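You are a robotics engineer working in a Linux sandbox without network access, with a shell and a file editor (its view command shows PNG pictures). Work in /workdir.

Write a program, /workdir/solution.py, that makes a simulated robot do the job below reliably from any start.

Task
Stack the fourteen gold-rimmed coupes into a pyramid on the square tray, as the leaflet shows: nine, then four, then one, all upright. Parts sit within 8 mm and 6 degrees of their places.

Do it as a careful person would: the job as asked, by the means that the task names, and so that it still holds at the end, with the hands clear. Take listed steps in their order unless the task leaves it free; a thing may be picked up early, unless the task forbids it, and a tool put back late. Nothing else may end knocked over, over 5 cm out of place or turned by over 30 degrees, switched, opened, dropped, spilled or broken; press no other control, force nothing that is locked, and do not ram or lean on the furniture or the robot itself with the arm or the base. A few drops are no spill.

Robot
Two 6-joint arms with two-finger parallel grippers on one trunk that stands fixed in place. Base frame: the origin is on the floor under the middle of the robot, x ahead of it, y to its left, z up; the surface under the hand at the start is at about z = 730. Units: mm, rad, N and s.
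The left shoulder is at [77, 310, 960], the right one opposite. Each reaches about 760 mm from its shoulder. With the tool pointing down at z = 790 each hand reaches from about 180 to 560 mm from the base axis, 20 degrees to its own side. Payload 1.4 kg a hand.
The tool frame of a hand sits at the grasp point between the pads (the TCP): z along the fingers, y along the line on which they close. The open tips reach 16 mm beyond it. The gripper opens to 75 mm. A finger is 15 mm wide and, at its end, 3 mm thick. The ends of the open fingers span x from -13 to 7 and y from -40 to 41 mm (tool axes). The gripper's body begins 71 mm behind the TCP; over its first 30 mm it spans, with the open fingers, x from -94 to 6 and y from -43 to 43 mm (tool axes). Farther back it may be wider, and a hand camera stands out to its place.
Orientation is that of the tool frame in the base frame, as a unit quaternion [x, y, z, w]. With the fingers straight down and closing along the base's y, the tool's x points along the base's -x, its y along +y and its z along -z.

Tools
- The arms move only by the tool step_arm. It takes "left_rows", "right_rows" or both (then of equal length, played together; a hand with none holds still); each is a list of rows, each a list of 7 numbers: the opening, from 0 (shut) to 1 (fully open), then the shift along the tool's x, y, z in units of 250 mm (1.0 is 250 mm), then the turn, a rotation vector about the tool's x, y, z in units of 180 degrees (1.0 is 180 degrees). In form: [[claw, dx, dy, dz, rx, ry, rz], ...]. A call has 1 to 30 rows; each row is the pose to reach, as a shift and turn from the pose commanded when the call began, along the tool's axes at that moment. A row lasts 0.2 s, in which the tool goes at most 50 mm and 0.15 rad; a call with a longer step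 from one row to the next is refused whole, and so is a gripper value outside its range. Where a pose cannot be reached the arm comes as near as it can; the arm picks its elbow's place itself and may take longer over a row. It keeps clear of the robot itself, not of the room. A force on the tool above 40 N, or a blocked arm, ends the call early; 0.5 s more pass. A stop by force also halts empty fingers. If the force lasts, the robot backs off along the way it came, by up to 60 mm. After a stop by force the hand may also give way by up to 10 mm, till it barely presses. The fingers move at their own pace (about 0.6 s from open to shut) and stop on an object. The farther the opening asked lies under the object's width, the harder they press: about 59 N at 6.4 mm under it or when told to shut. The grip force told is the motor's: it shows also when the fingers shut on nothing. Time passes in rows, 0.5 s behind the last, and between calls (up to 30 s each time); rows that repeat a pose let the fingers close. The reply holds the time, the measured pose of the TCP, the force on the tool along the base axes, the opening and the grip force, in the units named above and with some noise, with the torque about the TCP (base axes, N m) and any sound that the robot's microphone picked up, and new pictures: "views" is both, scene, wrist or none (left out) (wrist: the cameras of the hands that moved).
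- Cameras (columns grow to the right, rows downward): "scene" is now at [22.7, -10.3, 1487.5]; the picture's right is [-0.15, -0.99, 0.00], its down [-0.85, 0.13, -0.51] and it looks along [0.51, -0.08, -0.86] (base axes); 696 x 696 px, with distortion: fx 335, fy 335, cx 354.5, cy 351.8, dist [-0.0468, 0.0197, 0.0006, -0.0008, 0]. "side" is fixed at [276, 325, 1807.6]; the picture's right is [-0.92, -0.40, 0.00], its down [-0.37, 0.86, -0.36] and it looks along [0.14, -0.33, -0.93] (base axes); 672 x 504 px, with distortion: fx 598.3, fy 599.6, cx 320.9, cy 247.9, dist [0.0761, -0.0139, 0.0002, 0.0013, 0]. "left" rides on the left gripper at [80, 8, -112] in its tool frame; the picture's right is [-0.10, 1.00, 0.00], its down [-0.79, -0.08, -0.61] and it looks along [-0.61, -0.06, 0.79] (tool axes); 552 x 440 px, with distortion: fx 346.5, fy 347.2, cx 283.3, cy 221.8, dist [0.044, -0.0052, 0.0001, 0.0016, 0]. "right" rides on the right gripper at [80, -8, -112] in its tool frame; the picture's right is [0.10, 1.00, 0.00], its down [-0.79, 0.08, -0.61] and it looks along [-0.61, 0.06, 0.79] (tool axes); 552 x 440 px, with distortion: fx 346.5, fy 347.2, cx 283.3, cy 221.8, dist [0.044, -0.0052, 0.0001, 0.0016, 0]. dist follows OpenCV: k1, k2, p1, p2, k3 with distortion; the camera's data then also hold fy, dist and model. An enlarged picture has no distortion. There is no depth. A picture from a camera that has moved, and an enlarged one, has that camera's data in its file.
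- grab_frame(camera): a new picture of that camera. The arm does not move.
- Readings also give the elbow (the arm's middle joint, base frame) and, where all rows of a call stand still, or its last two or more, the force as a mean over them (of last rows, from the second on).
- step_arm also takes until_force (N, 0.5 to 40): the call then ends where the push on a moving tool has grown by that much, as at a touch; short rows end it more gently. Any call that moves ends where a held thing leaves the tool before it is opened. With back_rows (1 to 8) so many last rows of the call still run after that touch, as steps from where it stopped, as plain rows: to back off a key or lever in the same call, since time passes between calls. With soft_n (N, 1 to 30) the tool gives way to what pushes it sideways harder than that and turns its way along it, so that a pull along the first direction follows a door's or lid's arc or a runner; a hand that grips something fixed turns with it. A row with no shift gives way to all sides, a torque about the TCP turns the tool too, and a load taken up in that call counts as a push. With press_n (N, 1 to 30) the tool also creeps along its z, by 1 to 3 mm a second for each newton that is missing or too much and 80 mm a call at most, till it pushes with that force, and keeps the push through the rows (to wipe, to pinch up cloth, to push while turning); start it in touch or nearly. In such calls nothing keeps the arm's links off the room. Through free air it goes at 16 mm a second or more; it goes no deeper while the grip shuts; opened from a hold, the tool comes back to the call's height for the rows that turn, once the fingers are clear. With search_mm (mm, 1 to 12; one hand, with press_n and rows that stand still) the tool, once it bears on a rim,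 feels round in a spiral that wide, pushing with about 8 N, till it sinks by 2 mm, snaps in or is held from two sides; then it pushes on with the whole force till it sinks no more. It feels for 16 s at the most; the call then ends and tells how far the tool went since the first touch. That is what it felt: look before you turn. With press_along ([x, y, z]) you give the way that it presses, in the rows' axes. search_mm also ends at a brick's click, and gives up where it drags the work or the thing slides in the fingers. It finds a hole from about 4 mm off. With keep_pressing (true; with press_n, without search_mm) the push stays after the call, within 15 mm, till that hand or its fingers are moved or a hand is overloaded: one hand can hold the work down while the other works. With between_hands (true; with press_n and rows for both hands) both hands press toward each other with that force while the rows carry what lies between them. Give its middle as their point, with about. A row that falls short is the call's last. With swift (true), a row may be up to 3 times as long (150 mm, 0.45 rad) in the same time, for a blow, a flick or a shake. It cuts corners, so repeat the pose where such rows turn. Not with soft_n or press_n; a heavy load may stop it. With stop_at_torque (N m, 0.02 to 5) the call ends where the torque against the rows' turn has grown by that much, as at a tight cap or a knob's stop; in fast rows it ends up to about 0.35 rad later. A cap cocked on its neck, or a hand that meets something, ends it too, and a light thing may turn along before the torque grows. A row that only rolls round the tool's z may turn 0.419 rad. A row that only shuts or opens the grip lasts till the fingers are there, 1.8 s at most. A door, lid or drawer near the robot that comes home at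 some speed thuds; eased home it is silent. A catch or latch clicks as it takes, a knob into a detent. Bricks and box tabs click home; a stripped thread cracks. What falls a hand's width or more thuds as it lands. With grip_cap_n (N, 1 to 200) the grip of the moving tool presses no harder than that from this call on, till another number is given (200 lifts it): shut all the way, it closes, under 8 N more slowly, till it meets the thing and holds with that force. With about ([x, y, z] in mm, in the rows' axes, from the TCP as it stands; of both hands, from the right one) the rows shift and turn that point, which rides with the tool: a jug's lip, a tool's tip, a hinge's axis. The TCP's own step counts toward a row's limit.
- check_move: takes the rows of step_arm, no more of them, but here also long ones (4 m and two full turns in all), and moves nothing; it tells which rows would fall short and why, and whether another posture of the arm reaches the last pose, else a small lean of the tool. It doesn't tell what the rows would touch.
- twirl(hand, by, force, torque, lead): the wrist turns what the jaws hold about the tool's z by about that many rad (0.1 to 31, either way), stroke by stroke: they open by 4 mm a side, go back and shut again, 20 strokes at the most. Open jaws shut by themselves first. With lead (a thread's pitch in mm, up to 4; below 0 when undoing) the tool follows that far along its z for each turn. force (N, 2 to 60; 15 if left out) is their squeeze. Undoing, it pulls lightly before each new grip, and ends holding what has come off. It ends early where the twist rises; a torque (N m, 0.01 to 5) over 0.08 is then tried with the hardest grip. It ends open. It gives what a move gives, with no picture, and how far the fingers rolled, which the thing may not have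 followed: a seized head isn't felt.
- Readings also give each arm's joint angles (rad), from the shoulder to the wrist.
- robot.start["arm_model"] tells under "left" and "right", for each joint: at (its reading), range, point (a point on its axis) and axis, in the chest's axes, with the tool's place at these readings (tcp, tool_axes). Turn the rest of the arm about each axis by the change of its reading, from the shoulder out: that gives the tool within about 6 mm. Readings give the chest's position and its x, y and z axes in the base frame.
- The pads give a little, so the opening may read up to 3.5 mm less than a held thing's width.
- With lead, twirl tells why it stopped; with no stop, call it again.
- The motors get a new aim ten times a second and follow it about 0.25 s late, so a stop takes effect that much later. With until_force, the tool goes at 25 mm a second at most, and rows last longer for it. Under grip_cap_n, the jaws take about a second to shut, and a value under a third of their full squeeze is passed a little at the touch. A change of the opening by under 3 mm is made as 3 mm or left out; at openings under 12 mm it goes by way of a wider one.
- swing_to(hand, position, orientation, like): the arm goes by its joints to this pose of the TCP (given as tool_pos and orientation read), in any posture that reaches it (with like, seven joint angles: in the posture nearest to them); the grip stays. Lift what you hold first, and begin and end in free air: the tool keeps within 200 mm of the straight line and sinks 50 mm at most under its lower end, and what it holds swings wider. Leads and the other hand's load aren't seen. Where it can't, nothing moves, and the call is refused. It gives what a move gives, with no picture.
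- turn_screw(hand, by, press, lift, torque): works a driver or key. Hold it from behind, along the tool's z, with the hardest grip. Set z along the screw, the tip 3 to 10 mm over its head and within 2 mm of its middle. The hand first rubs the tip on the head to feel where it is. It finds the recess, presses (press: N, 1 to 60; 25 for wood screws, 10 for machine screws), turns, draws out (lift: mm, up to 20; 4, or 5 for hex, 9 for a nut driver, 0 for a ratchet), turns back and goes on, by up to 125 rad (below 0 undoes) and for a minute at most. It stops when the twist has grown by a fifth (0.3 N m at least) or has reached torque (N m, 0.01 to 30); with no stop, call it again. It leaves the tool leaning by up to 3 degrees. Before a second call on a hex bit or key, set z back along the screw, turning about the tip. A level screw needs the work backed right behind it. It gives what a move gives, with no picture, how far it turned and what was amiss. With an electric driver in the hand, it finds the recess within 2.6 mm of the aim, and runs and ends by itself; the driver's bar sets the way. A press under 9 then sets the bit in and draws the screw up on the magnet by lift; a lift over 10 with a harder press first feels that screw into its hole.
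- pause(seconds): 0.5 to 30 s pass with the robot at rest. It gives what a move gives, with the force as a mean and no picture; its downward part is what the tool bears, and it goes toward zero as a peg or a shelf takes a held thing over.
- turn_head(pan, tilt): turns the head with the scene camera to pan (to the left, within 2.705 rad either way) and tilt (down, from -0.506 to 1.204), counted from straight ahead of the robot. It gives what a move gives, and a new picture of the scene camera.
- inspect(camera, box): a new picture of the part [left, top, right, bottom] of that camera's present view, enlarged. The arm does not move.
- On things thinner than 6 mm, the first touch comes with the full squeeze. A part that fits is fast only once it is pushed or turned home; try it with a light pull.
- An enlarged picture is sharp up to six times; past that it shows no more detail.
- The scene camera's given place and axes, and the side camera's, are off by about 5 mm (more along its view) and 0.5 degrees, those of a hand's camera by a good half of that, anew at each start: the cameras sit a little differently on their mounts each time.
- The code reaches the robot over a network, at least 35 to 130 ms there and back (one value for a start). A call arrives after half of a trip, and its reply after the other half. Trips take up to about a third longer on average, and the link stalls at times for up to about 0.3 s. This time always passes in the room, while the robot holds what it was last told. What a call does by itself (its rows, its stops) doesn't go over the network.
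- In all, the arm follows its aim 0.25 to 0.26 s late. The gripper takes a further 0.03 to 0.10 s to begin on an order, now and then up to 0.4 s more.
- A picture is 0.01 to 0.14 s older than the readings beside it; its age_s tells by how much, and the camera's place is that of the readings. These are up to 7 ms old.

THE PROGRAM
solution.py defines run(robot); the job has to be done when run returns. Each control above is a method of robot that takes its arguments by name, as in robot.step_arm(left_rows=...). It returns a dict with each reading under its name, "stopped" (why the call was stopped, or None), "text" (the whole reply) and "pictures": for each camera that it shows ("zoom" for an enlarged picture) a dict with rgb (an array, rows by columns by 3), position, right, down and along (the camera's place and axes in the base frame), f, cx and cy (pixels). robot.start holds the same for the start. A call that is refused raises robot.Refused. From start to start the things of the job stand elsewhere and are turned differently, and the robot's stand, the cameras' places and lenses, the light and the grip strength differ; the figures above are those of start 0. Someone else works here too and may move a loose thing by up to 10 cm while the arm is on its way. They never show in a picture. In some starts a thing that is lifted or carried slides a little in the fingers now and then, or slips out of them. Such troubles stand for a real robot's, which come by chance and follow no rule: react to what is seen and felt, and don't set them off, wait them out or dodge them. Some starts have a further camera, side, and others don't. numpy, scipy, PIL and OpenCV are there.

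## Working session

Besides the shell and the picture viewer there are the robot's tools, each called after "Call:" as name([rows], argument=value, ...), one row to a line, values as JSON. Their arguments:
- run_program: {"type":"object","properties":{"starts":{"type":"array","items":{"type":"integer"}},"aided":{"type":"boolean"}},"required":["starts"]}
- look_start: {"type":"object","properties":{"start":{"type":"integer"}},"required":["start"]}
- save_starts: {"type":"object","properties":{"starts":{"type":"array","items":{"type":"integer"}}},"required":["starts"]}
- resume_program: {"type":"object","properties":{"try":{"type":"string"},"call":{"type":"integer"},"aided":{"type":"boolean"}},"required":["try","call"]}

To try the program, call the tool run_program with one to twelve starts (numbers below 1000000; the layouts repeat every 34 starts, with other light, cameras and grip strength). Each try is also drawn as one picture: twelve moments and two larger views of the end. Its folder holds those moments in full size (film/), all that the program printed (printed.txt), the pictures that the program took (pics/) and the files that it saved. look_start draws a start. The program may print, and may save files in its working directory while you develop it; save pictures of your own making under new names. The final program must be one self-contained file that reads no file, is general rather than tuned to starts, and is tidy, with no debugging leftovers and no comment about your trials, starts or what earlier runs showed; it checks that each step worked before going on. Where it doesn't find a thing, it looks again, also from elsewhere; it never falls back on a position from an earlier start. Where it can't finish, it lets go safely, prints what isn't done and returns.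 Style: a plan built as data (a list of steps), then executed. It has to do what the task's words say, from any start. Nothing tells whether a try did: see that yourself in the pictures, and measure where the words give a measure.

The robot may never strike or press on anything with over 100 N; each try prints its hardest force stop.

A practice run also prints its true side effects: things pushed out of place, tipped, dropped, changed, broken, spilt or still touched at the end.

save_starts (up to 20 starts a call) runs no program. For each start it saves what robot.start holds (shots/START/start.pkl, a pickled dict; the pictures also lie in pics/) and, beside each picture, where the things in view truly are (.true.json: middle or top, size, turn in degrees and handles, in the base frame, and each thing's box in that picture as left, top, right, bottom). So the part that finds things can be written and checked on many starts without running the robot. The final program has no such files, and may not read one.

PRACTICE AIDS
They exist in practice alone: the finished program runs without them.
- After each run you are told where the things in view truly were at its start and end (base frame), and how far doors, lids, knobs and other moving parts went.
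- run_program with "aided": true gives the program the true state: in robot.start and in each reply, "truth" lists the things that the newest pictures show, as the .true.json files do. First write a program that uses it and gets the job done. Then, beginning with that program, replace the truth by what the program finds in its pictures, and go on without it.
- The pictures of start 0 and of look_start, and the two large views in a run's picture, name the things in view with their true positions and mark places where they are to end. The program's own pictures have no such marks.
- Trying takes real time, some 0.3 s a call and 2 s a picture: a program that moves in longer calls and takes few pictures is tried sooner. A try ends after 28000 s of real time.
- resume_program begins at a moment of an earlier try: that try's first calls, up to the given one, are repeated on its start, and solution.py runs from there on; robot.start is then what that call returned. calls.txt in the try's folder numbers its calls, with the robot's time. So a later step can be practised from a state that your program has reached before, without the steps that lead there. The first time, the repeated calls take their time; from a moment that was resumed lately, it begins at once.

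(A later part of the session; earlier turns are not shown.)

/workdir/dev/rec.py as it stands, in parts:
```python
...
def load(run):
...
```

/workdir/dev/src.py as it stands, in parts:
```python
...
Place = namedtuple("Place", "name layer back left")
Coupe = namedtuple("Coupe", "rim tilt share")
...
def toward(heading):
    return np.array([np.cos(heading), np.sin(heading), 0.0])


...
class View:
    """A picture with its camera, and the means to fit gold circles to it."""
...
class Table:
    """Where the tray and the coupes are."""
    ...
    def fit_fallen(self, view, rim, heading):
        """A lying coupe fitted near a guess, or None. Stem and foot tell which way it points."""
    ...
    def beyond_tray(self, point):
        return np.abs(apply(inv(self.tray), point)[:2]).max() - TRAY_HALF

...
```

```bash
cd /workdir; sed -n 1020,1533p dev/src.py
```

```text
        return point - ray * beyond / ray[0] if beyond > 25 else point

    def route(self, start, end, rims, room):
        """The shortest level way for a coupe that keeps room from all others, or None."""
        centres = np.array([rim[:2] for rim in rims]).reshape(-1, 2)
        detours = (centres[:, None] + COMPASS[:, :2] * (room + 4)).reshape(-1, 2)
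        nodes = np.vstack([start[:2], end[:2], self.front_of(start)[:2], detours])
        legs = nodes[None] - nodes[:, None]
        length = norm(legs, axis=-1) + 1e-6
        free = np.ones(length.shape, bool)
        for centre in centres:
            part = np.clip(np.einsum("ijk,ik->ij", legs, centre - nodes) / length ** 2, 0, 1)
            least = min(room, norm(centre - start[:2]) - 1, norm(centre - end[:2]) - 1)
            free &= norm(nodes[:, None] + part[..., None] * legs - centre, axis=-1) > least
        behind = nodes[:, 0] > self.table.tray[0, 3] + 85
        ray = (start - self.arm.shoulder)[:2]
        along_arm = np.abs(legs @ ray) > 0.9 * length * norm(ray)
        free &= along_arm | ~(behind[:, None] | behind[None])
        off_table = nodes[:, 0] < min(start[0], end[0], self.table.tray[0, 3] - 110) - 10
        free &= ~(off_table[:, None] | off_table[None])
        cost, previous = dijkstra((length + 40) * free, indices=0, return_predecessors=True)
        if not np.isfinite(cost[1]):
            return None
        way = [1]
        while way[-1] != 0:
            way.append(previous[way[-1]])
        return nodes[way[::-1]]

    def gate(self, rim, rims):
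        """A free spot beside the tray at which a coupe for an upper layer is lifted."""
        for left, back in itertools.product((160, 220), (0, -50, 50, -100)):
            beside = np.array([110 * self.place.back + back, self.arm.outward * left, 0])
            gate = apply(self.table.tray, beside)
            if norm((gate - rim)[:2]) < 50:
                break
            if all(norm((gate - other)[:2]) > 75 for other in rims):
                return gate
        return self.front_of(rim)

    def halt(self, start, end):
        """Where a long, low leg stops before the tray's edge for a look at the hold."""
        points = np.linspace(start, end, 40)
        over = [self.table.beyond_tray(point) <= FOOT_RADIUS + 10 for point in points]
        outside = points[:np.argmax(over)] if self.place.layer == 0 else []
        return [point for point in outside[-1:] if norm(point - start) > 30]

    def way(self, rim, heading, rims):
        """The rim's way from above where it stands to above its place, and the cost of that way."""
        low = max(rim[2] + 15, self.table.rim_level(None) + CARRY)
        if not self.place.layer:
            last = gate = np.r_[(self.spot - 6 * toward(heading))[:2], low]
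        else:
            last, gate = self.spot + 42 * UP, self.gate(rim, rims)
        if norm((rim - self.spot)[:2]) < 30:
            return [np.r_[rim[:2], last[2]], last], 0
        level = [other for other in rims if other[2] > last[2] - COUPE_HEIGHT]
        above = self.route(gate, last, level, 70) if self.place.layer else [gate[:2]]
        for room, penalty in ((76, 0), (66, 150)):
            below = self.route(rim, gate, rims, room)
            if below is not None and above is not None:
                way = [np.r_[point, low] for point in below]
                way += [np.r_[point, last[2]] for point in above]
                break
        else:
            high, penalty = max(other[2] for other in rims) + COUPE_HEIGHT + 25, 1000
            over = [np.r_[point[:2], high] for point in (rim, self.front_of(rim), last)]
            way = [np.r_[rim[:2], low], *over, last]
        legs = [(start, end) for start, end in zip(way, way[1:]) if norm(end - start) > 1]
        way = way[:1] + [point for start, end in legs for point in (*self.halt(start, end), end)]
        return way, penalty + norm(np.diff(way, axis=0), axis=1).sum()

    def heading(self, rim, lean, rims):
        """The reachable heading at which the hand has most room round a bowl, and that room."""
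        arm = self.arm
        straight = arm.heading_to(rim)
        angles, solved = arm.solve(arm.reading_for(grip_pose(rim + HOVER * UP, straight, lean)))
        if not solved or angles[2] < self.bend:
            return None, 0
        options = []
        for swing in np.radians(np.arange(-75, 76, 3)):
            room = clearance(grip_pose(rim, straight + swing, lean), rims)
            options.append((min(room, 14) - 8 * abs(swing), straight + swing, room))
        for _, heading, room in sorted(options, reverse=True):
            hands = (grip_pose(rim + rise * UP, heading, lean) for rise in (HOVER, -5))
            if room > 0 and all(arm.reaches(hand, self.bend) for hand in hands):
                return heading, room
        return None, 0

    def options(self, candidates):
        """Transfers of the coupes with these rims, each with its cost."""
        neighbours = self.table.others(self.spot, 2 * BOWL_RADIUS)
        for rank, lean in enumerate(LEANS if self.place in PLACES else REST_LEANS):
            if self.place.back == 1 and lean < LEANS[0]:
                continue
            last, end_room = self.heading(self.spot, lean, neighbours)
            for rim in candidates if last is not None else ():
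                rims = self.table.others(rim)
                first, room = self.heading(rim, lean, rims)
                if first is None or not self.is_free(58, rim):
                    continue
                points, cost = self.way(rim, last, rims + self.table.unseen())
                run = np.r_[0, np.cumsum(norm(np.diff(points, axis=0), axis=1))] + 1e-6
                way = list(map(upright, points, first + (last - first) * run / run[-1]))
                cost += (40 * rank + 40 * max(0, 10 - room) + 100 * max(0, 4 - end_room)
                         + 5 * min(norm((rim - self.arm.shoulder)[:2]), 310))
                hold = inv(grip_pose(np.zeros(3), 0, lean))
                start, end = self.table.standing(rim, first), upright(self.spot, last)
                yield cost, Transfer(self.arm, self.place, hold, start[:3, 2], start, way, end)

    def feasible(self, transfer):
        """Whether the hand keeps off the other coupes and the robot all the way there and back."""
        arm = self.arm
        coupes = [shifted(transfer.start, HOVER * transfer.approach), transfer.start,
                  *transfer.way, transfer.end, raised(transfer.end, HOVER)]
        hands = [coupe @ inv(transfer.hold) for coupe in coupes]
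        path = [arm.tucked_before(hands[0]), *hands, arm.tucked_before(hands[-1])]
        rims = self.table.others(transfer.start[:3, 3])
        strayed = [shifted(hand, -6 * (UP + toward(arm.heading_to(hand[:3, 3])))) for hand in path]
        return (all(arm.reaches(hand, self.bend) for hand in hands)
                and all(arm.keeps_off(hand, rims) for hand in between(path, 20))
                and arm.can_travel(strayed))

    def best(self, candidates):
        options = sorted(self.options(candidates), key=lambda option: option[0])
        return next((transfer for _, transfer in options if self.feasible(transfer)), None)

    def by_way_of_rest(self, candidates, fetcher):
        """A transfer by the fetching arm to a free spot from which the place can be reached."""
        for rest in RESTS:
            planner = Planner(self.table, fetcher, rest, self.bend)
            if planner.is_free(85, self.spot) and self.best([planner.spot]):
                transfer = planner.best(candidates)
                if transfer:
                    return transfer
        return None

    def is_free(self, room, rim):
        """Whether the place has this much room once the coupe with this rim is gone."""
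        return all(norm((other - self.spot)[:2]) > room or other[2] < self.spot[2] - 50
                   for other in self.table.others(rim))

    def turning(self, fallen, grip):
        """Transfers that draw a fallen coupe off its neighbours and turn it on the way here."""
        arm, rims = self.arm, self.table.others(fallen[:3, 3])
        start = fallen @ grip.roll
        if grip.rights:
            approach, lift = np.r_[0.8 * fallen[:2, 2], 1], 55
            headings = arm.heading_to(self.spot) + np.radians(np.arange(-105, 106, 15))
            ends = [upright(self.spot, heading) for heading in headings]
        else:
            approach, lift = UP, CARRY
            ends = [self.table.resting(self.spot, bearing(way)) @ grip.roll for way in COMPASS]

        def room(coupe):
            return distances(apply(coupe, GLASS_POINTS), rims).min()

        def fits(coupe):
            hand = coupe @ grip.hand
            return arm.keeps_off(hand, rims, 4) and arm.reaches(hand, self.bend)

        if not (self.is_free(85, fallen[:3, 3]) and fits(start)
                and fits(shifted(start, HOVER * approach))):
            return
        drawn = max((shifted(start, 30 * way + 7 * UP) for way in COMPASS), key=room)
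        out = [raised(start, lift)] if room(start) > 6 else [drawn, raised(drawn, lift - 7)]
        for end in sorted(ends, key=lambda end: norm(offset(end, start)[3:])):
            way = [*out, raised(end, CARRY)]
            passed = between([end, *way[::-1]], 25)
            if (self.table.beyond_tray(apply(end, -RIM_HEIGHT * UP)) > 35
                    and all(room(coupe) > 2 and fits(coupe) for coupe in passed)):
                yield Transfer(arm, self.place, inv(grip.hand), approach, start, way, end)


# ---------------------------------------------------------------- the job

class Job:
    # Head pan and tilt, and how far the arms are swung aside.
    VIEWPOINTS = [(-0.1, 1.0, 0.8), (0.25, 1.1, 1.2), (-0.45, 0.9, 1.2), (-0.1, 1.0, 1.2)]

    def __init__(self, robot):
        self.table = Table(robot)
        self.arms = {side: Arm(robot, side) for side in ("left", "right")}
        self.mapped = False
        self.calibrated = set()
        self.rescues = 0

    # -- choosing

    def side_of(self, rim):
        return "left" if apply(inv(self.table.tray), rim)[1] > 0 else "right"

    def side_for(self, place):
        """The side whose coupes should fill a place, so that each side keeps enough for itself."""
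        if place.left:
            return "left" if place.left > 0 else "right"
        table = self.table
        unfilled = [other for other in PLACES if not table.settled(other)]
        spare = (sum(self.side_of(coupe.rim) == "left" for coupe in table.loose)
                 - sum(other.left > 0 for other in unfilled))
        middle = [other for other in unfilled if other.left == 0]
        middle.sort(key=lambda other: (other.layer, other.back), reverse=bool(table.tray[1, 3] > 0))
        return "left" if middle.index(place) < spare else "right"

    def turnings(self, fallen, grips):
        """The feasible transfers of a fallen coupe to spots beside the tray, nearest first."""
        arms = sorted(self.arms.values(), key=lambda arm: norm(arm.shoulder - fallen[:3, 3]))
        rests = sorted(RESTS, key=lambda rest: norm(self.table.spot(rest) - fallen[:3, 3]))
        for grip, arm, rest in itertools.product(grips, arms, rests):
            if rest.left * arm.outward > 0:
                planner = Planner(self.table, arm, rest, LEAST_BEND)
                yield from filter(planner.feasible, planner.turning(fallen, grip))

    def choose_fallen(self):
        """A transfer that stands up a fallen coupe or lays it where that can be done, or None."""
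        fallen, first = self.table.fallen, self.rescues // 2 % len(RIGHTING_GRIPS)
        for k, coupe in enumerate(fallen):
            for transfer in self.turnings(coupe, RIGHTING_GRIPS[first:] + RIGHTING_GRIPS[:first]):
                note('RIGHTING', transfer.arm.side, inv(transfer.hold)[:3, 2], coupe[:3, 3], np.degrees(bearing(coupe[:, 2])), transfer.end[:3, 3], np.degrees(bearing(transfer.end[:, 1])) - 90)
                return transfer
            for transfer in itertools.islice(self.turnings(coupe, TURNING_GRIPS), 40):
                fallen[k] = lying(transfer.end[:3, 3], bearing(transfer.end[:, 2]))
                leads_on = any(self.turnings(fallen[k], RIGHTING_GRIPS))
                fallen[k] = coupe
                if leads_on:
                    note('TURNING', transfer.arm.side, inv(transfer.hold)[:3, 2], coupe[:3, 3], np.degrees(bearing(coupe[:, 2])), transfer.end[:3, 3], np.degrees(bearing(transfer.end[:, 2])))
                    return transfer
        return None

    def choose_standing(self, place):
        """A transfer toward filling a place, or None. A coupe that is in the way is taken."""
        table, spot = self.table, self.table.spot(place)
        movable = [coupe.rim for coupe in table.unsettled()]
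        in_the_way = [rim for rim in movable
                      if norm((rim - spot)[:2]) < 2 * BOWL_RADIUS + 2 and rim[2] > spot[2] - 50]
        own, other = sorted(self.arms.values(), key=lambda arm: arm.side != self.side_for(place))
        pairs = (own, own), (other, other), (other, own), (own, other)
        for bend, (fetcher, placer) in itertools.product((EASY_BEND, LEAST_BEND), pairs):
            rims = [rim for rim in in_the_way or movable
                    if self.side_of(rim) == fetcher.side and not table.covered(rim)]
            planner = Planner(table, placer, place, bend)
            transfer = rims and (planner.best(rims) or planner.by_way_of_rest(rims, fetcher))
            if transfer:
                note('CHOSE' if transfer.place == place else 'RELAY', place.name, transfer.arm.side, transfer.start[:3, 3], np.degrees([np.pi - tilt_of(transfer.hold), bearing(transfer.start[:, 0]), bearing(transfer.end[:, 0])]), clearance(transfer.start @ inv(transfer.hold), table.others(transfer.start[:3, 3])), clearance(transfer.end @ inv(transfer.hold), table.others(transfer.start[:3, 3])), [w[:3, 3].round().tolist() for w in transfer.way], bend)
                return transfer
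        return None

    def choose(self, place):
        """The next transfer. Fallen coupes go first, until many tries have been spent on them."""
        transfer = self.choose_standing(place)
        if (transfer is None or self.rescues < 4) and (rescue := self.choose_fallen()):
            self.rescues += 1
            return rescue
        if transfer is None:
            raise Trouble("no coupe can be brought there")
        return transfer

    # -- handling one coupe

    def sight(self, arm, coupe):
        """The rim of a standing coupe in the fingers' frame.

        A hand that leans far sees the rim edge-on at last, and goes by its readings from there.
        """
        for attempt in range(2):
            if attempt:
                arm.look_again()
            located = arm.locate(self.table)
            expected = inv(arm.hand()) @ coupe
            if arm.sight_angle(expected @ pose(4 * UP)) < FLATTEST_SIGHT:
                return expected
            share, seen = arm.fit_rim(View(arm.picture), expected)
            note('   rim', round(share, 2), offset(seen, expected)[:3], np.degrees(offset(seen, expected)[3:]))
            if share > (0.5 if located else 0.75):
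                return seen
        raise Trouble("the coupe is not where it was")

    def pick(self, transfer):
        """Close in on a bowl under the hand camera's eye and grip it."""
        arm, coupe, table = transfer.arm, transfer.start, self.table
        leeway = 8 if tilt_of(coupe) < 0.5 else 16

        def above(rise):
            return shifted(coupe, rise * transfer.approach) @ inv(transfer.hold)

        arm.travel([arm.tucked_before(above(HOVER)), above(HOVER)], 42, look=True)
        for rise, next_rise, slack in ((HOVER, 32, np.inf), (32, 0, 2.5), (0, None, 1.8)):
            for attempt in range(5):
                seen = self.sight(arm, coupe)
                if norm(offset(arm.hand() @ seen, transfer.start)[:3]) > leeway:
                    raise Trouble("the coupe has been moved")
                coupe = pose((arm.hand() @ seen)[:3, 3], coupe[:3, :3])
                miss = offset(above(rise), arm.hand())
                note('  pick', rise, coupe[:3, :3].T @ miss[:3], np.degrees(miss[3:]), offset(coupe, transfer.start)[:3])
                if attempt == 4 or (norm(miss[:2]) < slack and abs(miss[2]) < 1.5 * slack):
                    break
                arm.close_in(above(rise))
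            if next_rise is not None:
                arm.close_in(above(next_rise))
        if not table.unchanged_along(transfer.way):
            raise Trouble("another coupe has been moved")
        arm.grip(0.0)
        note('  width', arm.width)
        arm.held = seen
        if not arm.holds():
            raise Trouble("the fingers did not close on the coupe")
        table.forget(coupe[:3, 3])

    def watch_held(self, arm):
        """Measure the coupe in the fingers and the hand in the room; whether both showed."""
        if not arm.holds():
            raise Trouble("the coupe has left the fingers")
        return all([arm.track_held(), arm.locate(self.table)])

    def carry(self, transfer, coupe, pace):
        """Bring the held rim to a point of its way, with the hand leaning as planned."""
        arm = transfer.arm
        hold = pose(arm.held[:3, 3], transfer.hold[:3, :3])
        arm.travel([raised(coupe, max(arm.lag()[2], 0)) @ inv(hold)], pace, look=True)
        seen = self.watch_held(arm)
        note('  carry', offset(arm.hand() @ arm.held, coupe)[:3], np.degrees(tilt_of(arm.hand() @ arm.held)), 'held', arm.held[:3, 3], arm.width)
        return seen

    def check_hold(self, transfer, here):
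        """A coupe that has slid is not lifted high, nor taken where the hand no longer fits."""
        arm = transfer.arm
        slide, hand = offset(arm.held, transfer.hold), transfer.end @ inv(arm.held)
        if norm(slide[:3]) < 8 and norm(slide[3:]) < 0.15:
            return
        if (norm(slide[:3]) > 16 or norm(slide[3:]) > 0.25 or here[2, 3] < transfer.end[2, 3]
                or not arm.keeps_off(hand, self.table.others(transfer.start[:3, 3]))
                or not arm.reaches(raised(hand, 30))):
            raise Trouble("the coupe slid in the fingers")

    def set_down(self, arm, end):
        """Line the coupe up just above its spot, then lower it until it stands.

        Where the camera has little to go by, it stands once the arm no longer follows downward.
        """
        hanging, on_tray = -np.inf, self.table.beyond_tray(end[:3, 3]) < 0

        def move(rise):
            nonlocal end
            arm.close_in(raised(end, rise) @ inv(arm.held), pace=5)
            if not (self.watch_held(arm) and on_tray) and arm.lag()[2] < hanging - 5:
                end = raised(end, offset(arm.hand() @ arm.held, end)[2])
                note('BORNE', end[2, 3])
            miss = offset(arm.hand() @ arm.held, end)
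            note('  lower', rise, end[:3, :3].T @ miss[:3], np.degrees(end[:3, :3].T @ miss[3:]), 'held', arm.held[:3, 3], 'lag', offset(arm.reading, arm.command)[:3])
            return miss

        def line_up(rise, slack):
            for _ in range(5):
                miss = move(rise)
                if norm(miss[:2]) < slack and abs(miss[2] - rise) < 2 * slack:
                    return

        line_up(16, 2.2)
        hanging = arm.lag()[2]
        for _ in range(3):
            line_up(4.5, 1.2)
            miss = move(-1)
            if miss[2] > 2:
                miss = move(0)
            if norm(miss[:2]) < 2.6 and miss[2] < 3:
                return
        if norm(miss[:3]) > 7:
            raise Trouble("the coupe does not come to stand")

    @staticmethod
    def let_go(arm):
        """Open the fingers and draw them up, clear of the bowls.

        They part only a little at first, so that the coupe settles between them.
        """
        if arm.holds():
            arm.grip((arm.width + 4) / OPEN_WIDTH)
        if arm.opening < 1:
            arm.grip(1.0 if arm.width > 15 else 0.25)
        arm.held = None
        back = toward(bearing(arm.hand()[:3, 0]))
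        arm.glide([shifted(arm.command, HOVER * UP + 5 * back)], 12, False)
        arm.opening = 1.0

    def put_back(self, transfer, passed):
        """Retrace the way, and set the coupe where it was, as straight as the hand can get it."""
        arm = transfer.arm
        while len(passed) > 1:
            self.carry(transfer, passed.pop(), 20)
        self.carry(transfer, transfer.way[0], 20)
        swing = offset(transfer.start @ inv(transfer.hold) @ arm.held, transfer.start)[3:]
        for part in np.linspace(0, 1, 6):
            end = nudged(transfer.start, np.r_[0, 0, 0, part * swing])
            hand = end @ inv(arm.held)
            if (np.pi - tilt_of(hand) < max(REST_LEANS) and arm.reaches(raised(hand, 16))
                    and arm.keeps_off(hand, self.table.others(end[:3, 3]))):
                break
        self.set_down(arm, end)

    def deliver(self, transfer):
        """Carry the held coupe to its place; if that fails, put it back."""
        arm, passed = transfer.arm, []
        try:
            for coupe in transfer.way:
                seen = self.carry(transfer, coupe, 26 if passed else 14)
                passed.append(coupe)
                self.check_hold(transfer, coupe)
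            if transfer.place in PLACES and not seen:
                arm.look_again()
                if not self.watch_held(arm):
                    raise Trouble("the hand camera does not show the coupe over its place")
            self.set_down(arm, transfer.end)
        except Trouble as trouble:
            note('TROUBLE deliver', trouble, arm.width)
            for _ in range(3):
                with contextlib.suppress(Trouble):
                    if arm.holds():
                        self.put_back(transfer, passed)
                    break
            if not arm.holds():
                self.table.lost = arm.hand()[:3, 3]
            raise

    def move(self, transfer):
        try:
            self.pick(transfer)
            self.deliver(transfer)
        finally:
            self.let_go(transfer.arm)

    # -- steps and their checks

    def map_table(self, _=None):
        """Survey the table, from further viewpoints if something is missing."""
        self.mapped = False
        for pan, tilt, spread in self.VIEWPOINTS:
            for arm in self.arms.values():
                arm.park(spread)
            self.table.face(pan, tilt)
            try:
                complete = self.table.survey()
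            except Trouble:
                continue
            self.mapped = True
            if complete:
                return
        if not self.mapped:
            raise Trouble("the tray is not in sight")

    def is_mapped(self, _):
        return self.mapped

    def calibrate(self, side):
        """Show a hand's camera the table from a few poses, to learn arm error and fingers."""
        arm, table = self.arms[side], self.table
        centre = table.tray[:3, 3]
        straight = arm.heading_to(centre)
        span = norm((centre - arm.shoulder)[:2])
        top = max([table.rim_level(0)] + [rim[2] for rim in table.rims()])
        looks = [(0, max(span - 190, 250), 115, 0.25), (0, span - 110, 85, 0.5),
                 (0, span - 40, 85, 0.7), (0.3, 330, 75, 0.55), (0.6, 330, 75, 0.45),
                 (0.5, 260, 75, 0.3)]
        views, located = [], 0
        arm.travel([arm.tucked(straight)], 42)
        for swing, reach, rise, lean in looks:
            heading = straight + arm.outward * swing
            point = np.r_[(arm.shoulder + reach * toward(heading))[:2], top + rise]
            arm.travel([grip_pose(point, heading - arm.outward * swing / 3, lean)], 42, look=True)
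            located += arm.locate(table)
            views.append(View(arm.picture))
        self.map_table()
        if located < 3:
            raise Trouble(f"the {side} camera did not find the gold circles")
        arm.find_fingers(views)
        self.calibrated.add(side)

    def is_calibrated(self, side):
        return side in self.calibrated

    def fill(self, place):
        """Make one transfer for a place, and look at what came of it."""
        try:
            transfer = self.choose(place)
            self.table.fresh = None if place in self.table.placed else place
            self.move(transfer)
        finally:
            self.map_table()

    def is_filled(self, place):
        return self.table.settled(place)


PLAN = [
    Step("find the tray and the coupes", Job.map_table, Job.is_mapped, None, 4),
    Step("calibrate the left hand", Job.calibrate, Job.is_calibrated, "left", 3),
    Step("calibrate the right hand", Job.calibrate, Job.is_calibrated, "right", 3),
    *(Step(f"set a coupe: {place.name}", Job.fill, Job.is_filled, place, 12) for place in PLACES),
]


def run(robot):
    """Always work on the first step whose check fails, until none does."""
    job, tries = Job(robot), Counter()
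    while undone := [step for step in PLAN if not step.check(job, step.subject)]:
        step = undone[0]
        if tries[step] == step.tries:
            print("Not done:", "; ".join(step.name for step in undone))
            return
        tries[step] += 1
        try:
            step.action(job, step.subject)
        except (Trouble, robot.Refused) as trouble:
            note('TROUBLE', step.name, trouble)
            print(f"{step.name}: {trouble}")
    print("The pyramid stands.")
```

```bash
cd /workdir; cat dev/dumpf.py; cat dev/replay.py; cat dev/wrap.py; cat dev/build_drop.sh; cat dev/final.py; cat dev/ed.py; cat dev/show.py; ls runs/031_start74 runs/032_start2
```

```text
"""replay runs; dump every fit_fallen call with the table's state, and each state at choose_fallen"""
import sys,copy; sys.path.insert(0,'/workdir/dev')
from replay import *
for arg in sys.argv[1:]:
    run,last=arg.split(':'); M=module(run); R=Fake(load(run)[:int(last)]); out=[]; jobs=[]
    oi=M['Job'].__init__
    def init(s,r): oi(s,r); jobs.append(s)
    M['Job'].__init__=init
    of=M['Table'].fit_fallen
    def ff(t,view,rim,heading):
        r=of(view,rim,heading); hk=max(k for k in range(R.k) if R.c[k][0]=='turn_head')
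        out.append(dict(run=run,k=R.k,pic=R.c[R.k][2]['pictures']['zoom'],head=R.c[hk][2]['pictures']['scene'],truth=R.c[R.k][2].get('truth'),rim=rim,heading=heading,res=r,level=t.level,tray=t.tray,
            loose=[c.rim for c in t.loose],placed={tuple(p):c.rim for p,c in t.placed.items()},fallen=list(t.fallen),arms={n:(a.error.copy(),a.fingers) for n,a in jobs[0].arms.items()}))
        return r
    M['Table'].fit_fallen=ff
    try:
        with contextlib.redirect_stdout(io.StringIO()): M['run'](R)
    except Done as e: pass
    pickle.dump(out,open(run+'/fallen.pkl','wb')); print(run,R.k,len(R.c)-1,len(out),flush=True)
"""replay a recorded run through its own solution.py; dump the inputs of every sight_rim call"""
import sys,pickle,os,io,contextlib; sys.path.insert(0,'/workdir/dev')
from rec import *
class Done(BaseException): pass
class Fake:
    Refused=type('Refused',(Exception,),{})
    def __init__(s,calls): s.c=calls; s.k=0; s.start=full(calls[0])
    def __getattr__(s,name):
        def f(**k):
            s.k+=1
            if s.k>=len(s.c) or s.c[s.k][0]!=name: raise Done((s.k,name))
            return full(s.c[s.k])
        return f
def module(run):
    src=open(run+'/solution.py').read().split('# ======== development recorder')[0]
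    M={'__name__':'m'}; exec(compile(src,'m','exec'),M); return M
if __name__=='__main__':
  for run in sys.argv[1:]:
    M=module(run); R=Fake(load(run)); out=[]; jobs=[]; ghosts=[]
    oi=M['Job'].__init__
    def init(s,r): oi(s,r); jobs.append(s)
    M['Job'].__init__=init
    ow=M['Job'].watch_held
    def wh(s,arm):
        before=arm.held; r=ow(s,arm)
        out.append(dict(run=run,k=R.k,pic={a:b for a,b in arm.picture.items() if a!='rgb'},camera=arm.camera,fingers=arm.fingers,before=before,after=arm.held,hand=arm.hand(),rims=s.table.rims(),width=arm.width))
        return r
    M['Job'].watch_held=wh
    oa=M['Table'].add
    def add(s,c,layer):
        n=len(s.loose); oa(s,c,layer)
        if len(s.loose)>n: ghosts.append((R.k,tuple(s.loose[-1]),M['apply'](np.linalg.inv(s.tray),s.loose[-1].rim)))
    M['Table'].add=add
    try:
        with contextlib.redirect_stdout(io.StringIO()): M['run'](R)
    except Done as e: print('diverged',e)
    pickle.dump((out,ghosts),open(run+'/held.pkl','wb')); print(run,R.k,len(R.c)-1,len(out),flush=True)


# ======== development recorder
import pickle as _pk, time as _tm, traceback as _tb
np.set_printoptions(precision=2, suppress=True, linewidth=250)
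_LOG = None; _N = [0, 0.0]
def note(*a, **k):
    print(f'[{_N[0]} {_N[1]:.0f}s]', *[round(float(x), 2) if isinstance(x, (float, np.floating)) else x for x in a], file=_LOG, flush=True)
class _Rec:
    def __init__(s, robot):
        for side in ('left', 'right'):
            if side not in robot.start['pictures']: robot.start['pictures'][side] = robot.grab_frame(camera=side)['pictures'][side]
        s._r = robot; s.start = robot.start; s.Refused = robot.Refused; s.calls = [('start', {}, s._strip(robot.start))]
    def _strip(s, r):
        r = dict(r); r['pictures'] = {c: {k: v for k, v in p.items() if k != 'rgb'} for c, p in (r.get('pictures') or {}).items()}
        return r
    def __getattr__(s, name):
        def f(**k):
            try: r = getattr(s._r, name)(**k)
            except s.Refused as e:
                note('REFUSED', name, e); s.calls.append((name, k, str(e))); raise
            s.calls.append((name, k, s._strip(r))); _N[0] += 1; _N[1] = r.get('clock', _N[1])
            odd = [l for l in r['text'].split('\n') if not l.startswith(('clock', 'left_', 'right_', 'chest', 'head', 'left joints', 'right joints')) and 'times; it has' not in l and l.strip()]
            if odd: note('TEXT', name, odd)
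            return r
        return f
_run = run
def run(robot):
    global _LOG
    _LOG = open('log.txt', 'w'); rec = _Rec(robot); t = _tm.time()
    try:
        _run(rec)
    finally:
        _pk.dump(rec.calls, open('calls.pkl', 'wb')); print('real', round(_tm.time() - t), 'cpu', round(_tm.process_time()))
cd /workdir; (cat dev/src.py; echo "SEED = ${1:-0}"; cat dev/inject2.py dev/wrap.py) > solution.py; python3 -c "import solution"
import re,ast
s=open('/workdir/dev/src.py').read().replace('def note(*a, **k):\n    pass\n\n\n','')
s=''.join(l for l in s.splitlines(True) if not re.search(r'\bnote\(',l))
def rep(a,b):
    global s
    assert s.count(a)==1,(s.count(a),a)
    s=s.replace(a,b)
rep('''        seen = self.watch_held(arm)
        return seen
''','''        return self.watch_held(arm)
''')
rep('''            miss = offset(arm.hand() @ arm.held, end)
            return miss
''','''            return offset(arm.hand() @ arm.held, end)
''')
rep('''        except Trouble as trouble:
            for _ in range(3):''','''        except Trouble:
            for _ in range(3):''')
ast.parse(s); assert 'note' not in s; assert max(map(len,s.splitlines()))<=100
open('/workdir/solution.py','w').write(s); print(len(s.splitlines()),'lines')
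import sys
def edit(pairs,path='/workdir/dev/src.py'):
    s=open(path).read()
    for a,b in pairs:
        assert s.count(a)==1,(s.count(a),a)
        s=s.replace(a,b)
    open(path,'w').write(s)
import sys,subprocess; sys.path.insert(0,'dev'); from rec import *
# show.py scale cols run:call ...
fs=[];cache={}
for a in sys.argv[3:]:
    run,n=a.split(':'); calls=cache.setdefault(run,load('runs/'+run))
    fs+=[p['file'] for p in calls[int(n)][2]['pictures'].values()]
subprocess.run(['python3','dev/tile.py','dev/o.png',sys.argv[2],sys.argv[1]]+fs)
runs/031_start74:
calls.txt
film
film.png
pics
printed.txt
solution.py

runs/032_start2:
calls.pkl
calls.txt
fallen.pkl
film
film.png
log.txt
pics
printed.txt
solution.py
```

```bash
cd /workdir; cmp solution.py dev/final_v7.py && echo same; cat dev/rec.py dev/inject2.py; python3 - <<'E'
import pickle,glob,numpy as np
np.set_printoptions(precision=1,suppress=True,linewidth=200)
for f in sorted(glob.glob('runs/032_*/fallen.pkl')):
    d=pickle.load(open(f,'rb')); print(f,len(d),sum(x['res'] is not None for x in d))
d=pickle.load(open('runs/032_start7/fallen.pkl','rb'))
x=d[0]; print(x.keys()); print(x['truth']); print(x['pic'].keys())
E
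```

```text
same
import pickle,glob,numpy as np,cv2,os
def load(run):
    calls=pickle.load(open(run+'/calls.pkl','rb'))
    files=sorted(glob.glob(run+'/pics/*.png'),key=lambda f:(int(os.path.basename(f).split('_')[0]),f))
    by={}
    for f in files: by.setdefault(os.path.basename(f)[:-4].split('_')[1],[]).append(f)
    for name,k,r in calls:
        if isinstance(r,dict):
            for c,p in r['pictures'].items():
                p['file']=by[c].pop(0) if by.get(c) else None
    return calls
def pic(call,cam=None):
    P=call[2]['pictures']; p=dict(P[cam] if cam else next(iter(P.values())))
    p['rgb']=cv2.imread(p['file'])[...,::-1].copy(); return p
def full(call):
    r=dict(call[2]); r['pictures']={c:pic(call,c) for c in r['pictures']}; return r


# ======== development: let coupes go at random moments of the carry, to practise the recovery
_deliver = Job.deliver; _play = Arm.play; _st = dict(count=0, rows=None, rng=None)
def _dropping(self, transfer):
    if _st['rng'] is None:
        _st['rng'] = np.random.default_rng(int(abs(self.table.tray[0, 3]) // 10) + int(abs(self.table.tray[1, 3]) // 5) * 100 + SEED)
        _st['when'] = set(_st['rng'].choice(np.arange(1, 16), 3, replace=False).tolist())
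    if transfer.place in PLACES:
        _st['count'] += 1
        if _st['count'] in _st['when']:
            legs = [norm((a - b)[:3, 3]) for a, b in zip(transfer.way, transfer.way[1:])]
            _st['rows'] = int(_st['rng'].uniform(0, 6 + sum(l / 26 + 4 for l in legs)))
    try:
        _deliver(self, transfer)
    finally:
        _st['rows'] = None
def _playing(self, commands, look=False, **options):
    k = _st['rows']
    if k is None or k >= len(commands):
        if k is not None: _st['rows'] -= len(commands)
        return _play(self, commands, look, **options)
    _st['rows'] = None
    part = commands[:k + 2] + commands[k + 1:k + 2] + commands[:k + 2][-1:] * 6
    rows = self.rows(part)
    for row in rows[self.side + '_rows'][k:]: row[0] = 1.0
    self.read(self.robot.step_arm(**rows)); self.command = part[-1]; self.opening = 1.0
    note('INJECT', _st['count'], (self.hand() @ self.held)[:3, 3])
    raise Trouble('let go on purpose')
Job.deliver = _dropping; Arm.play = _playing
runs/032_start0/fallen.pkl 6 6
runs/032_start10/fallen.pkl 12 4
runs/032_start11/fallen.pkl 5 4
runs/032_start2/fallen.pkl 8 0
runs/032_start3/fallen.pkl 36 14
runs/032_start4/fallen.pkl 2 2
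runs/032_start5/fallen.pkl 6 0
runs/032_start6/fallen.pkl 4 4
runs/032_start7/fallen.pkl 8 2
runs/032_start8/fallen.pkl 1 1
runs/032_start9/fallen.pkl 6 6
dict_keys(['run', 'k', 'pic', 'head', 'truth', 'rim', 'heading', 'res', 'level', 'tray', 'loose', 'placed', 'fallen', 'arms'])
[{'name': 'square drip tray', 'centre': [491.0, -64.0, 737.0], 'size': [236.0, 236.0, 14.0], 'yaw': -84.0, 'tilt': 0, 'foot_top_z': [730.0, 744.0]}, {'name': 'gold-rimmed coupe', 'centre': [483.0, 3.0, 779.0], 'size': [62.0, 62.0, 88.0], 'yaw': -66.0, 'tilt': 0, 'foot_top_z': [735.0, 823.0]}, {'name': 'gold-rimmed coupe', 'centre': [490.0, -63.0, 779.0], 'size': [62.0, 62.0, 88.0], 'yaw': -117.0, 'tilt': 0, 'foot_top_z': [735.0, 823.0]}, {'name': 'gold-rimmed coupe', 'centre': [549.0, 10.0, 779.0], 'size': [62.0, 62.0, 88.0], 'yaw': -134.0, 'tilt': 0, 'foot_top_z': [735.0, 823.0]}, {'name': 'gold-rimmed coupe', 'centre': [360.0, 255.0, 774.0], 'size': [62.0, 62.0, 88.0], 'yaw': -105.0, 'tilt': 0, 'foot_top_z': [730.0, 818.0]}, {'name': 'gold-rimmed coupe', 'centre': [418.0, -25.0, 764.0], 'size': [62.0, 62.0, 88.0], 'yaw': -160.0, 'tilt': 86, 'foot_top_z': [724.0, 804.0]}, {'name': 'gold-rimmed coupe', 'centre': [628.0, 225.0, 774.0], 'size': [62.0, 62.0, 88.0], 'yaw': -101.0, 'tilt': 0, 'foot_top_z': [730.0, 818.0]}, {'name': 'gold-rimmed coupe', 'centre': [554.0, 338.0, 774.0], 'size': [62.0, 62.0, 88.0], 'yaw': -93.0, 'tilt': 0, 'foot_top_z': [730.0, 818.0]}, {'name': 'gold-rimmed coupe', 'centre': [497.0, -131.0, 779.0], 'size': [62.0, 62.0, 88.0], 'yaw': -70.0, 'tilt': 0, 'foot_top_z': [735.0, 823.0]}, {'name': 'gold-rimmed coupe', 'centre': [559.0, -56.0, 779.0], 'size': [62.0, 62.0, 88.0], 'yaw': -87.0, 'tilt': 0, 'foot_top_z': [735.0, 823.0]}, {'name': 'gold-rimmed coupe', 'centre': [565.0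, -124.0, 779.0], 'size': [62.0, 62.0, 88.0], 'yaw': -39.0, 'tilt': 0, 'foot_top_z': [735.0, 823.0]}, {'name': 'gold-rimmed coupe', 'centre': [349.0, -385.0, 774.0], 'size': [62.0, 62.0, 88.0], 'yaw': -65.0, 'tilt': 0, 'foot_top_z': [730.0, 818.0]}, {'name': 'gold-rimmed coupe', 'centre': [484.0, -356.0, 774.0], 'size': [62.0, 62.0, 88.0], 'yaw': -91.0, 'tilt': 0, 'foot_top_z': [730.0, 818.0]}, {'name': 'gold-rimmed coupe', 'centre': [589.0, -391.0, 774.0], 'size': [62.0, 62.0, 88.0], 'yaw': -62.0, 'tilt': 0, 'foot_top_z': [730.0, 818.0]}, {'name': 'gold-rimmed coupe', 'centre': [440.0, -483.0, 774.0], 'size': [62.0, 62.0, 88.0], 'yaw': -72.0, 'tilt': 0, 'foot_top_z': [730.0, 818.0]}, {'name': 'drying peg', 'centre': [445.0, -730.0, 743.0], 'size': [40.0, 40.0, 27.0], 'yaw': -90.0, 'tilt': 0, 'foot_top_z': [730.0, 757.0]}]
dict_keys(['position', 'right', 'down', 'along', 'f', 'cx', 'cy', 'age_s', 'file'])
```

```bash
cd /workdir; cat > dev/ff.py <<'E'
import sys,pickle,glob,cv2,numpy as np; sys.path.insert(0,'/workdir/dev')
import src as S
from src import *
np.set_printoptions(precision=1,suppress=True,linewidth=200)
def P(p):
    p=dict(p); p['rgb']=cv2.imread(p['file'])[...,::-1].copy(); return p
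def table_of(x):
    t=Table(None); t.level=x['level']; t.tray=x['tray']; t.head=View(P(x['head']))
    t.loose=[Coupe(r,np.zeros(3),1) for r in x['loose']]
    t.placed={Place(*p):Coupe(r,np.zeros(3),1) for p,r in x['placed'].items()}
    t.fallen=list(x['fallen']); return t
def cases():
    for f in sorted(glob.glob('/workdir/runs/*/fallen.pkl')):
        yield from pickle.load(open(f,'rb'))
def true_fallen(x):
    tray=[t for t in x['truth'] if 'tray' in t['name']]
    off=(x['tray'][:3,3]-np.r_[tray[0]['centre'][:2],735]) if tray else np.zeros(3)
    return [(np.array(t['centre'])+off,t['tilt']) for t in x['truth'] if 'coupe' in t['name'] and t['tilt']>30]
if __name__=='__main__':
    last=[]
    S.note=lambda *a,**k: last.append(a)
    for x in cases():
        t=table_of(x); v=View(P(x['pic']),t.level)
        r=t.fit_fallen(v,x['rim'],x['heading']); a=last[-1]
        tf=true_fallen(x)
        c=a[1]-42.5*toward(np.radians(a[2]))
        d=min([(round(float(norm((c-p)[:2]))),tl) for p,tl in tf],default=None)
        print(x['run'][5:],x['k'],'old',x['res'] is not None,'new',r is not None,a[1],round(a[2]),a[3],'err',d,'beyond',round(t.beyond_tray(a[1])))
E
python3 dev/ff.py
```

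```text
032_start0 140 old True new True [367.7  95.9 756.3] -173 [(0.09, 0.38), (0.74, 0.89)] err (0, 86) beyond 26
032_start0 168 old True new True [367.7  95.9 756.3] -173 [(0.09, 0.38), (0.74, 0.89)] err (0, 86) beyond 26
032_start0 199 old True new True [367.7  95.9 756.3] -173 [(0.08, 0.35), (0.73, 0.89)] err (0, 86) beyond 26
032_start0 221 old True new True [367.7  95.9 756.3] -173 [(0.09, 0.35), (0.73, 0.89)] err (0, 86) beyond 26
032_start0 252 old True new True [367.7  95.9 756.3] -173 [(0.09, 0.35), (0.73, 0.89)] err (0, 86) beyond 26
032_start0 281 old True new True [366.4  94.7 756.7] -177 [(0.08, 0.38), (0.74, 0.64)] err (2, 87) beyond 25
032_start10 103 old True new True [ 291.9 -258.6  756.9] -149 [(0.24, 0.19), (0.77, 0.85)] err (0, 86) beyond 70
032_start10 132 old True new True [ 351.7 -259.3  756.8] 98 [(0.86, 0.88), (0.54, 0.36)] err (0, 87) beyond 66
032_start10 244 old True new True [ 350.2 -298.2  756.7] -160 [(0.12, 0.25), (0.66, 1.0)] err (1, 86) beyond 105
032_start10 276 old True new True [ 352.7 -339.4  757.1] -128 [(0.11, 0.21), (0.83, 0.83)] err (4, 87) beyond 146
032_start10 371 old False new True [295.  -6. 757.] -162 [(0.33, 0.32), (0.97, 0.61)] err (1, 91) beyond 45
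032_start10 372 old False new False [ 741.5 -343.2  757. ] -19 [(0.5, 0.1), (0.78, 0.24)] err (497, 91) beyond 186
032_start10 385 old False new True [295.4  -3.1 757. ] -162 [(0.35, 0.33), (0.94, 0.61)] err (1, 91) beyond 45
032_start10 386 old False new False [ 744.6 -303.4  757. ] 12 [(0.8, 0.24), (0.49, 0.24)] err (488, 91) beyond 186
032_start10 397 old False new True [293.3  -8.8 756.7] -162 [(0.35, 0.47), (0.99, 0.65)] err (1, 91) beyond 45
032_start10 408 old False new True [295.   -5.9 756.9] -162 [(0.34, 0.39), (0.97, 0.61)] err (1, 91) beyond 45
032_start10 409 old False new False [ 743.1 -304.4  757.1] 13 [(0.81, 0.25), (0.46, 0.22)] err (486, 91) beyond 185
032_start10 410 old False new False [ 744.1 -343.9  757.1] -11 [(0.5, 0.17), (0.75, 0.25)] err (501, 91) beyond 189
032_start11 205 old True new True [319.3 239.3 760.6] 95 [(1.0, 0.75), (0.2, 0.25)] err (1, 86) beyond 133
032_start11 236 old True new True [319.3 239.3 760.6] 95 [(1.0, 0.74), (0.19, 0.25)] err (1, 86) beyond 133
032_start11 267 old True new True [319.4 239.3 760.6] 95 [(1.0, 0.75), (0.21, 0.25)] err (1, 86) beyond 133
032_start11 355 old False new False [ 395.6 -255.4  760.7] -113 [(0.14, 0.25), (0.73, 0.43)] err (6, 86) beyond 131
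032_start11 368 old True new True [ 390.9 -252.   760.6] -111 [(0.15, 0.21), (0.97, 0.61)] err (2, 86) beyond 129
032_start2 180 old False new False [ 603.7 -194.5  762.2] -173 [(0.45, 0.32), (0.76, 0.26)] err (406, 86) beyond 125
032_start2 193 old False new False [702.5 124.9 762. ] 76 [(0.56, 0.1), (0.3, 0.15)] err (387, 86) beyond 183
032_start2 194 old False new False [ 654.4 -212.   762. ] -37 [(0.57, 0.19), (0.69, 0.24)] err (386, 86) beyond 180
032_start2 205 old False new False [ 819.3 -225.3  762.1] 125 [(0.55, 0.29), (0.45, 0.15)] err (609, 86) beyond 340
032_start2 206 old False new False [ 661.5 -210.2  762. ] -28 [(0.6, 0.24), (0.83, 0.25)] err (386, 86) beyond 182
032_start2 207 old False new False [711.5 123.3 762.2] 45 [(0.65, 0.15), (0.34, 0.11)] err (373, 86) beyond 188
032_start2 218 old False new False [ 603.3 -194.6  762.2] -174 [(0.44, 0.33), (0.75, 0.22)] err (406, 86) beyond 124
032_start2 258 old False new False [ 603.6 -194.6  762.2] -173 [(0.44, 0.33), (0.77, 0.29)] err (412, 87) beyond 125
032_start3 75 old False new False [434.8 177.3 766. ] 111 [(0.69, 0.49), (0.19, 0.32)] err (7, 86) beyond 123
032_start3 76 old False new False [ 738.7 -121.   766.1] 24 [(0.76, 0.22), (0.47, 0.22)] err (370, 86) beyond 190
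032_start3 89 old False new False [439.5 179.2 766.2] 111 [(0.97, 0.42), (0.19, 0.36)] err (1, 86) beyond 126
032_start3 100 old True new True [445.4 179.3 766.2] 112 [(0.98, 0.69), (0.16, 0.26)] err (3, 86) beyond 127
032_start3 133 old False new False [434.1 177.  766. ] 111 [(0.65, 0.44), (0.19, 0.33)] err (8, 86) beyond 123
032_start3 146 old False new False [437.8 178.6 766.1] 111 [(0.95, 0.46), (0.18, 0.38)] err (2, 86) beyond 125
032_start3 157 old True new True [446.  179.6 766.2] 112 [(0.96, 0.69), (0.16, 0.28)] err (4, 86) beyond 128
032_start3 186 old False new False [437.2 178.  766.1] 111 [(0.8, 0.36), (0.19, 0.35)] err (5, 86) beyond 124
032_start3 187 old False new False [ 738.1 -120.3  766.2] 27 [(0.76, 0.22), (0.47, 0.25)] err (371, 86) beyond 189
032_start3 200 old False new False [437.7 178.4 766.1] 111 [(0.93, 0.49), (0.15, 0.36)] err (3, 86) beyond 125
032_start3 201 old False new False [672.5 -35.5 766.1] 167 [(0.65, 0.22), (0.51, 0.24)] err (319, 86) beyond 111
032_start3 212 old True new True [437.5 176.6 766. ] 112 [(0.8, 0.61), (0.15, 0.28)] err (5, 86) beyond 123
032_start3 248 old False new False [434.  176.9 766. ] 111 [(0.66, 0.43), (0.2, 0.32)] err (8, 86) beyond 122
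032_start3 249 old False new False [ 739.  -121.7  766.2] 22 [(0.73, 0.19), (0.46, 0.22)] err (369, 86) beyond 190
032_start3 262 old False new False [430.9 177.  766. ] 111 [(0.6, 0.33), (0.21, 0.36)] err (9, 86) beyond 122
032_start3 263 old False new False [ 737.  -122.2  766.2] 24 [(0.75, 0.22), (0.45, 0.24)] err (371, 86) beyond 190
032_start3 274 old True new True [445.8 179.4 766.2] 112 [(0.96, 0.69), (0.15, 0.29)] err (4, 86) beyond 128
032_start3 302 old False new False [434.5 177.1 766. ] 111 [(0.68, 0.49), (0.19, 0.33)] err (7, 86) beyond 123
032_start3 303 old False new False [ 738.2 -120.6  766.2] 26 [(0.76, 0.21), (0.46, 0.26)] err (370, 86) beyond 189
032_start3 316 old True new True [437.8 178.4 766.2] 111 [(0.95, 0.53), (0.18, 0.38)] err (3, 86) beyond 125
032_start3 349 old False new False [434.2 177.1 766. ] 111 [(0.67, 0.47), (0.19, 0.31)] err (7, 86) beyond 123
032_start3 362 old False new False [439.2 179.  766.1] 110 [(0.97, 0.49), (0.2, 0.35)] err (1, 86) beyond 125
032_start3 363 old False new False [ 737.  -122.3  766.2] 24 [(0.75, 0.24), (0.45, 0.22)] err (371, 86) beyond 190
032_start3 374 old True new True [445.9 179.5 766.2] 112 [(0.97, 0.67), (0.16, 0.28)] err (4, 86) beyond 128
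032_start3 405 old False new False [435.  177.3 766. ] 111 [(0.69, 0.42), (0.11, 0.35)] err (6, 86) beyond 123
032_start3 406 old False new False [ 738.2 -120.5  766.2] 26 [(0.75, 0.21), (0.46, 0.25)] err (370, 86) beyond 189
032_start3 419 old False new False [431.1 177.  766. ] 111 [(0.61, 0.36), (0.12, 0.31)] err (9, 86) beyond 122
032_start3 420 old False new False [ 737.  -122.3  766.2] 24 [(0.75, 0.22), (0.45, 0.24)] err (371, 86) beyond 190
032_start3 431 old True new True [445.5 179.5 766.2] 112 [(0.97, 0.67), (0.12, 0.28)] err (3, 86) beyond 128
032_start3 462 old True new True [402.  208.6 766.2] 135 [(0.88, 0.64), (0.12, 0.21)] err (2, 87) beyond 148
032_start3 491 old True new True [399.3 205.8 766. ] 134 [(0.77, 0.85), (0.11, 0.17)] err (0, 86) beyond 145
032_start3 582 old True new True [392.9 167.2 765.7] 144 [(0.96, 1.0), (0.11, 0.25)] err (1, 86) beyond 106
032_start3 670 old True new True [353.  205.5 765.7] 171 [(0.89, 1.0), (0.11, 0.28)] err (2, 86) beyond 136
032_start3 701 old True new True [353.  205.5 765.7] 171 [(0.89, 1.0), (0.1, 0.28)] err (2, 86) beyond 136
032_start3 731 old True new True [353.  205.5 765.7] 171 [(0.89, 1.0), (0.1, 0.26)] err (2, 86) beyond 136
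032_start3 761 old True new True [398.  206.8 765.8] 164 [(0.88, 1.0), (0.11, 0.26)] err (1, 86) beyond 145
032_start4 192 old True new True [334.3 248.1 763.7] 171 [(0.94, 1.0), (0.33, 0.25)] err (1, 86) beyond 158
032_start4 222 old True new True [409.1 233.4 763.7] 166 [(0.92, 0.85), (0.22, 0.25)] err (0, 87) beyond 152
032_start5 309 old False new False [ 700.4 -148.2  762.8] -39 [(0.67, 0.22), (0.91, 0.19)] err (588, 87) beyond 113
032_start5 310 old False new False [ 706.7 -110.   762.7] 21 [(0.9, 0.21), (0.55, 0.25)] err (588, 87) beyond 123
032_start5 322 old False new False [ 707.9 -152.9  762.9] -8 [(0.61, 0.19), (0.93, 0.22)] err (591, 87) beyond 119
032_start5 323 old False new False [ 712.  -116.6  762.8] 13 [(0.94, 0.24), (0.56, 0.25)] err (589, 87) beyond 126
032_start5 336 old False new False [662.  -88.1 762.9] 114 [(0.85, 0.25), (0.75, 0.28)] err (601, 87) beyond 80
032_start5 497 old False new False [707.7 187.8 762.6] 102 [(0.55, 0.14), (0.4, 0.17)] err (622, 87) beyond 144
032_start6 118 old True new True [ 367.3 -265.5  758.1] -104 [(0.27, 0.25), (0.99, 0.83)] err (2, 86) beyond 104
032_start6 148 old True new True [ 367.5 -265.6  758.1] -104 [(0.26, 0.26), (0.99, 0.85)] err (2, 86) beyond 104
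032_start6 180 old True new True [ 402.2 -226.5  757.8] -166 [(0.27, 0.22), (0.81, 0.78)] err (1, 87) beyond 61
032_start6 358 old True new True [399.7 191.5 757.8] 137 [(0.81, 0.9), (0.28, 0.22)] err (2, 86) beyond 118
032_start7 205 old False new False [438.7 -66.5 763.2] -85 [(0.74, 0.21), (0.89, 0.32)] err (8, 86) beyond -56
032_start7 206 old False new False [ 718.6 -247.   758.2] 180 [(0.67, 0.24), (0.41, 0.22)] err (402, 86) beyond 89
032_start7 207 old False new False [ 777.1 -338.2  758.1] 17 [(0.79, 0.22), (0.49, 0.24)] err (450, 86) beyond 186
032_start7 220 old True new True [434.  -62.5 763.2] -83 [(0.72, 0.25), (1.0, 0.57)] err (4, 86) beyond -54
032_start7 233 old False new False [434.8 -66.3 763.2] -85 [(0.71, 0.18), (1.0, 0.39)] err (4, 86) beyond -52
032_start7 234 old False new False [ 776.6 -338.3  758.3] 16 [(0.81, 0.24), (0.49, 0.28)] err (450, 86) beyond 186
032_start7 235 old False new False [701.4 -34.1 758.2] -49 [(0.38, 0.19), (0.54, 0.14)] err (247, 86) beyond 85
032_start7 248 old True new True [431.2 -62.6 763.1] -83 [(0.71, 0.25), (1.0, 0.61)] err (1, 86) beyond -51
032_start8 336 old True new True [359.8 194.8 767.7] 92 [(0.99, 0.85), (0.09, 0.21)] err (2, 86) beyond 159
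032_start9 117 old True new True [286.1 214.3 765.9] 132 [(0.76, 0.56), (0.57, 0.57)] err (1, 86) beyond 170
032_start9 145 old True new True [284.1 212.5 765.8] 132 [(0.86, 0.54), (0.56, 0.5)] err (1, 86) beyond 168
032_start9 173 old True new True [283.9 212.2 765.8] 133 [(0.85, 0.62), (0.56, 0.51)] err (2, 86) beyond 168
032_start9 204 old True new True [283.8 212.2 765.8] 133 [(0.85, 0.64), (0.56, 0.58)] err (2, 86) beyond 168
032_start9 238 old True new True [286.  214.1 765.9] 132 [(0.77, 0.53), (0.56, 0.5)] err (1, 86) beyond 170
032_start9 268 old True new True [311.2 191.1 765.9] 97 [(0.99, 0.74), (0.23, 0.22)] err (1, 86) beyond 143
```

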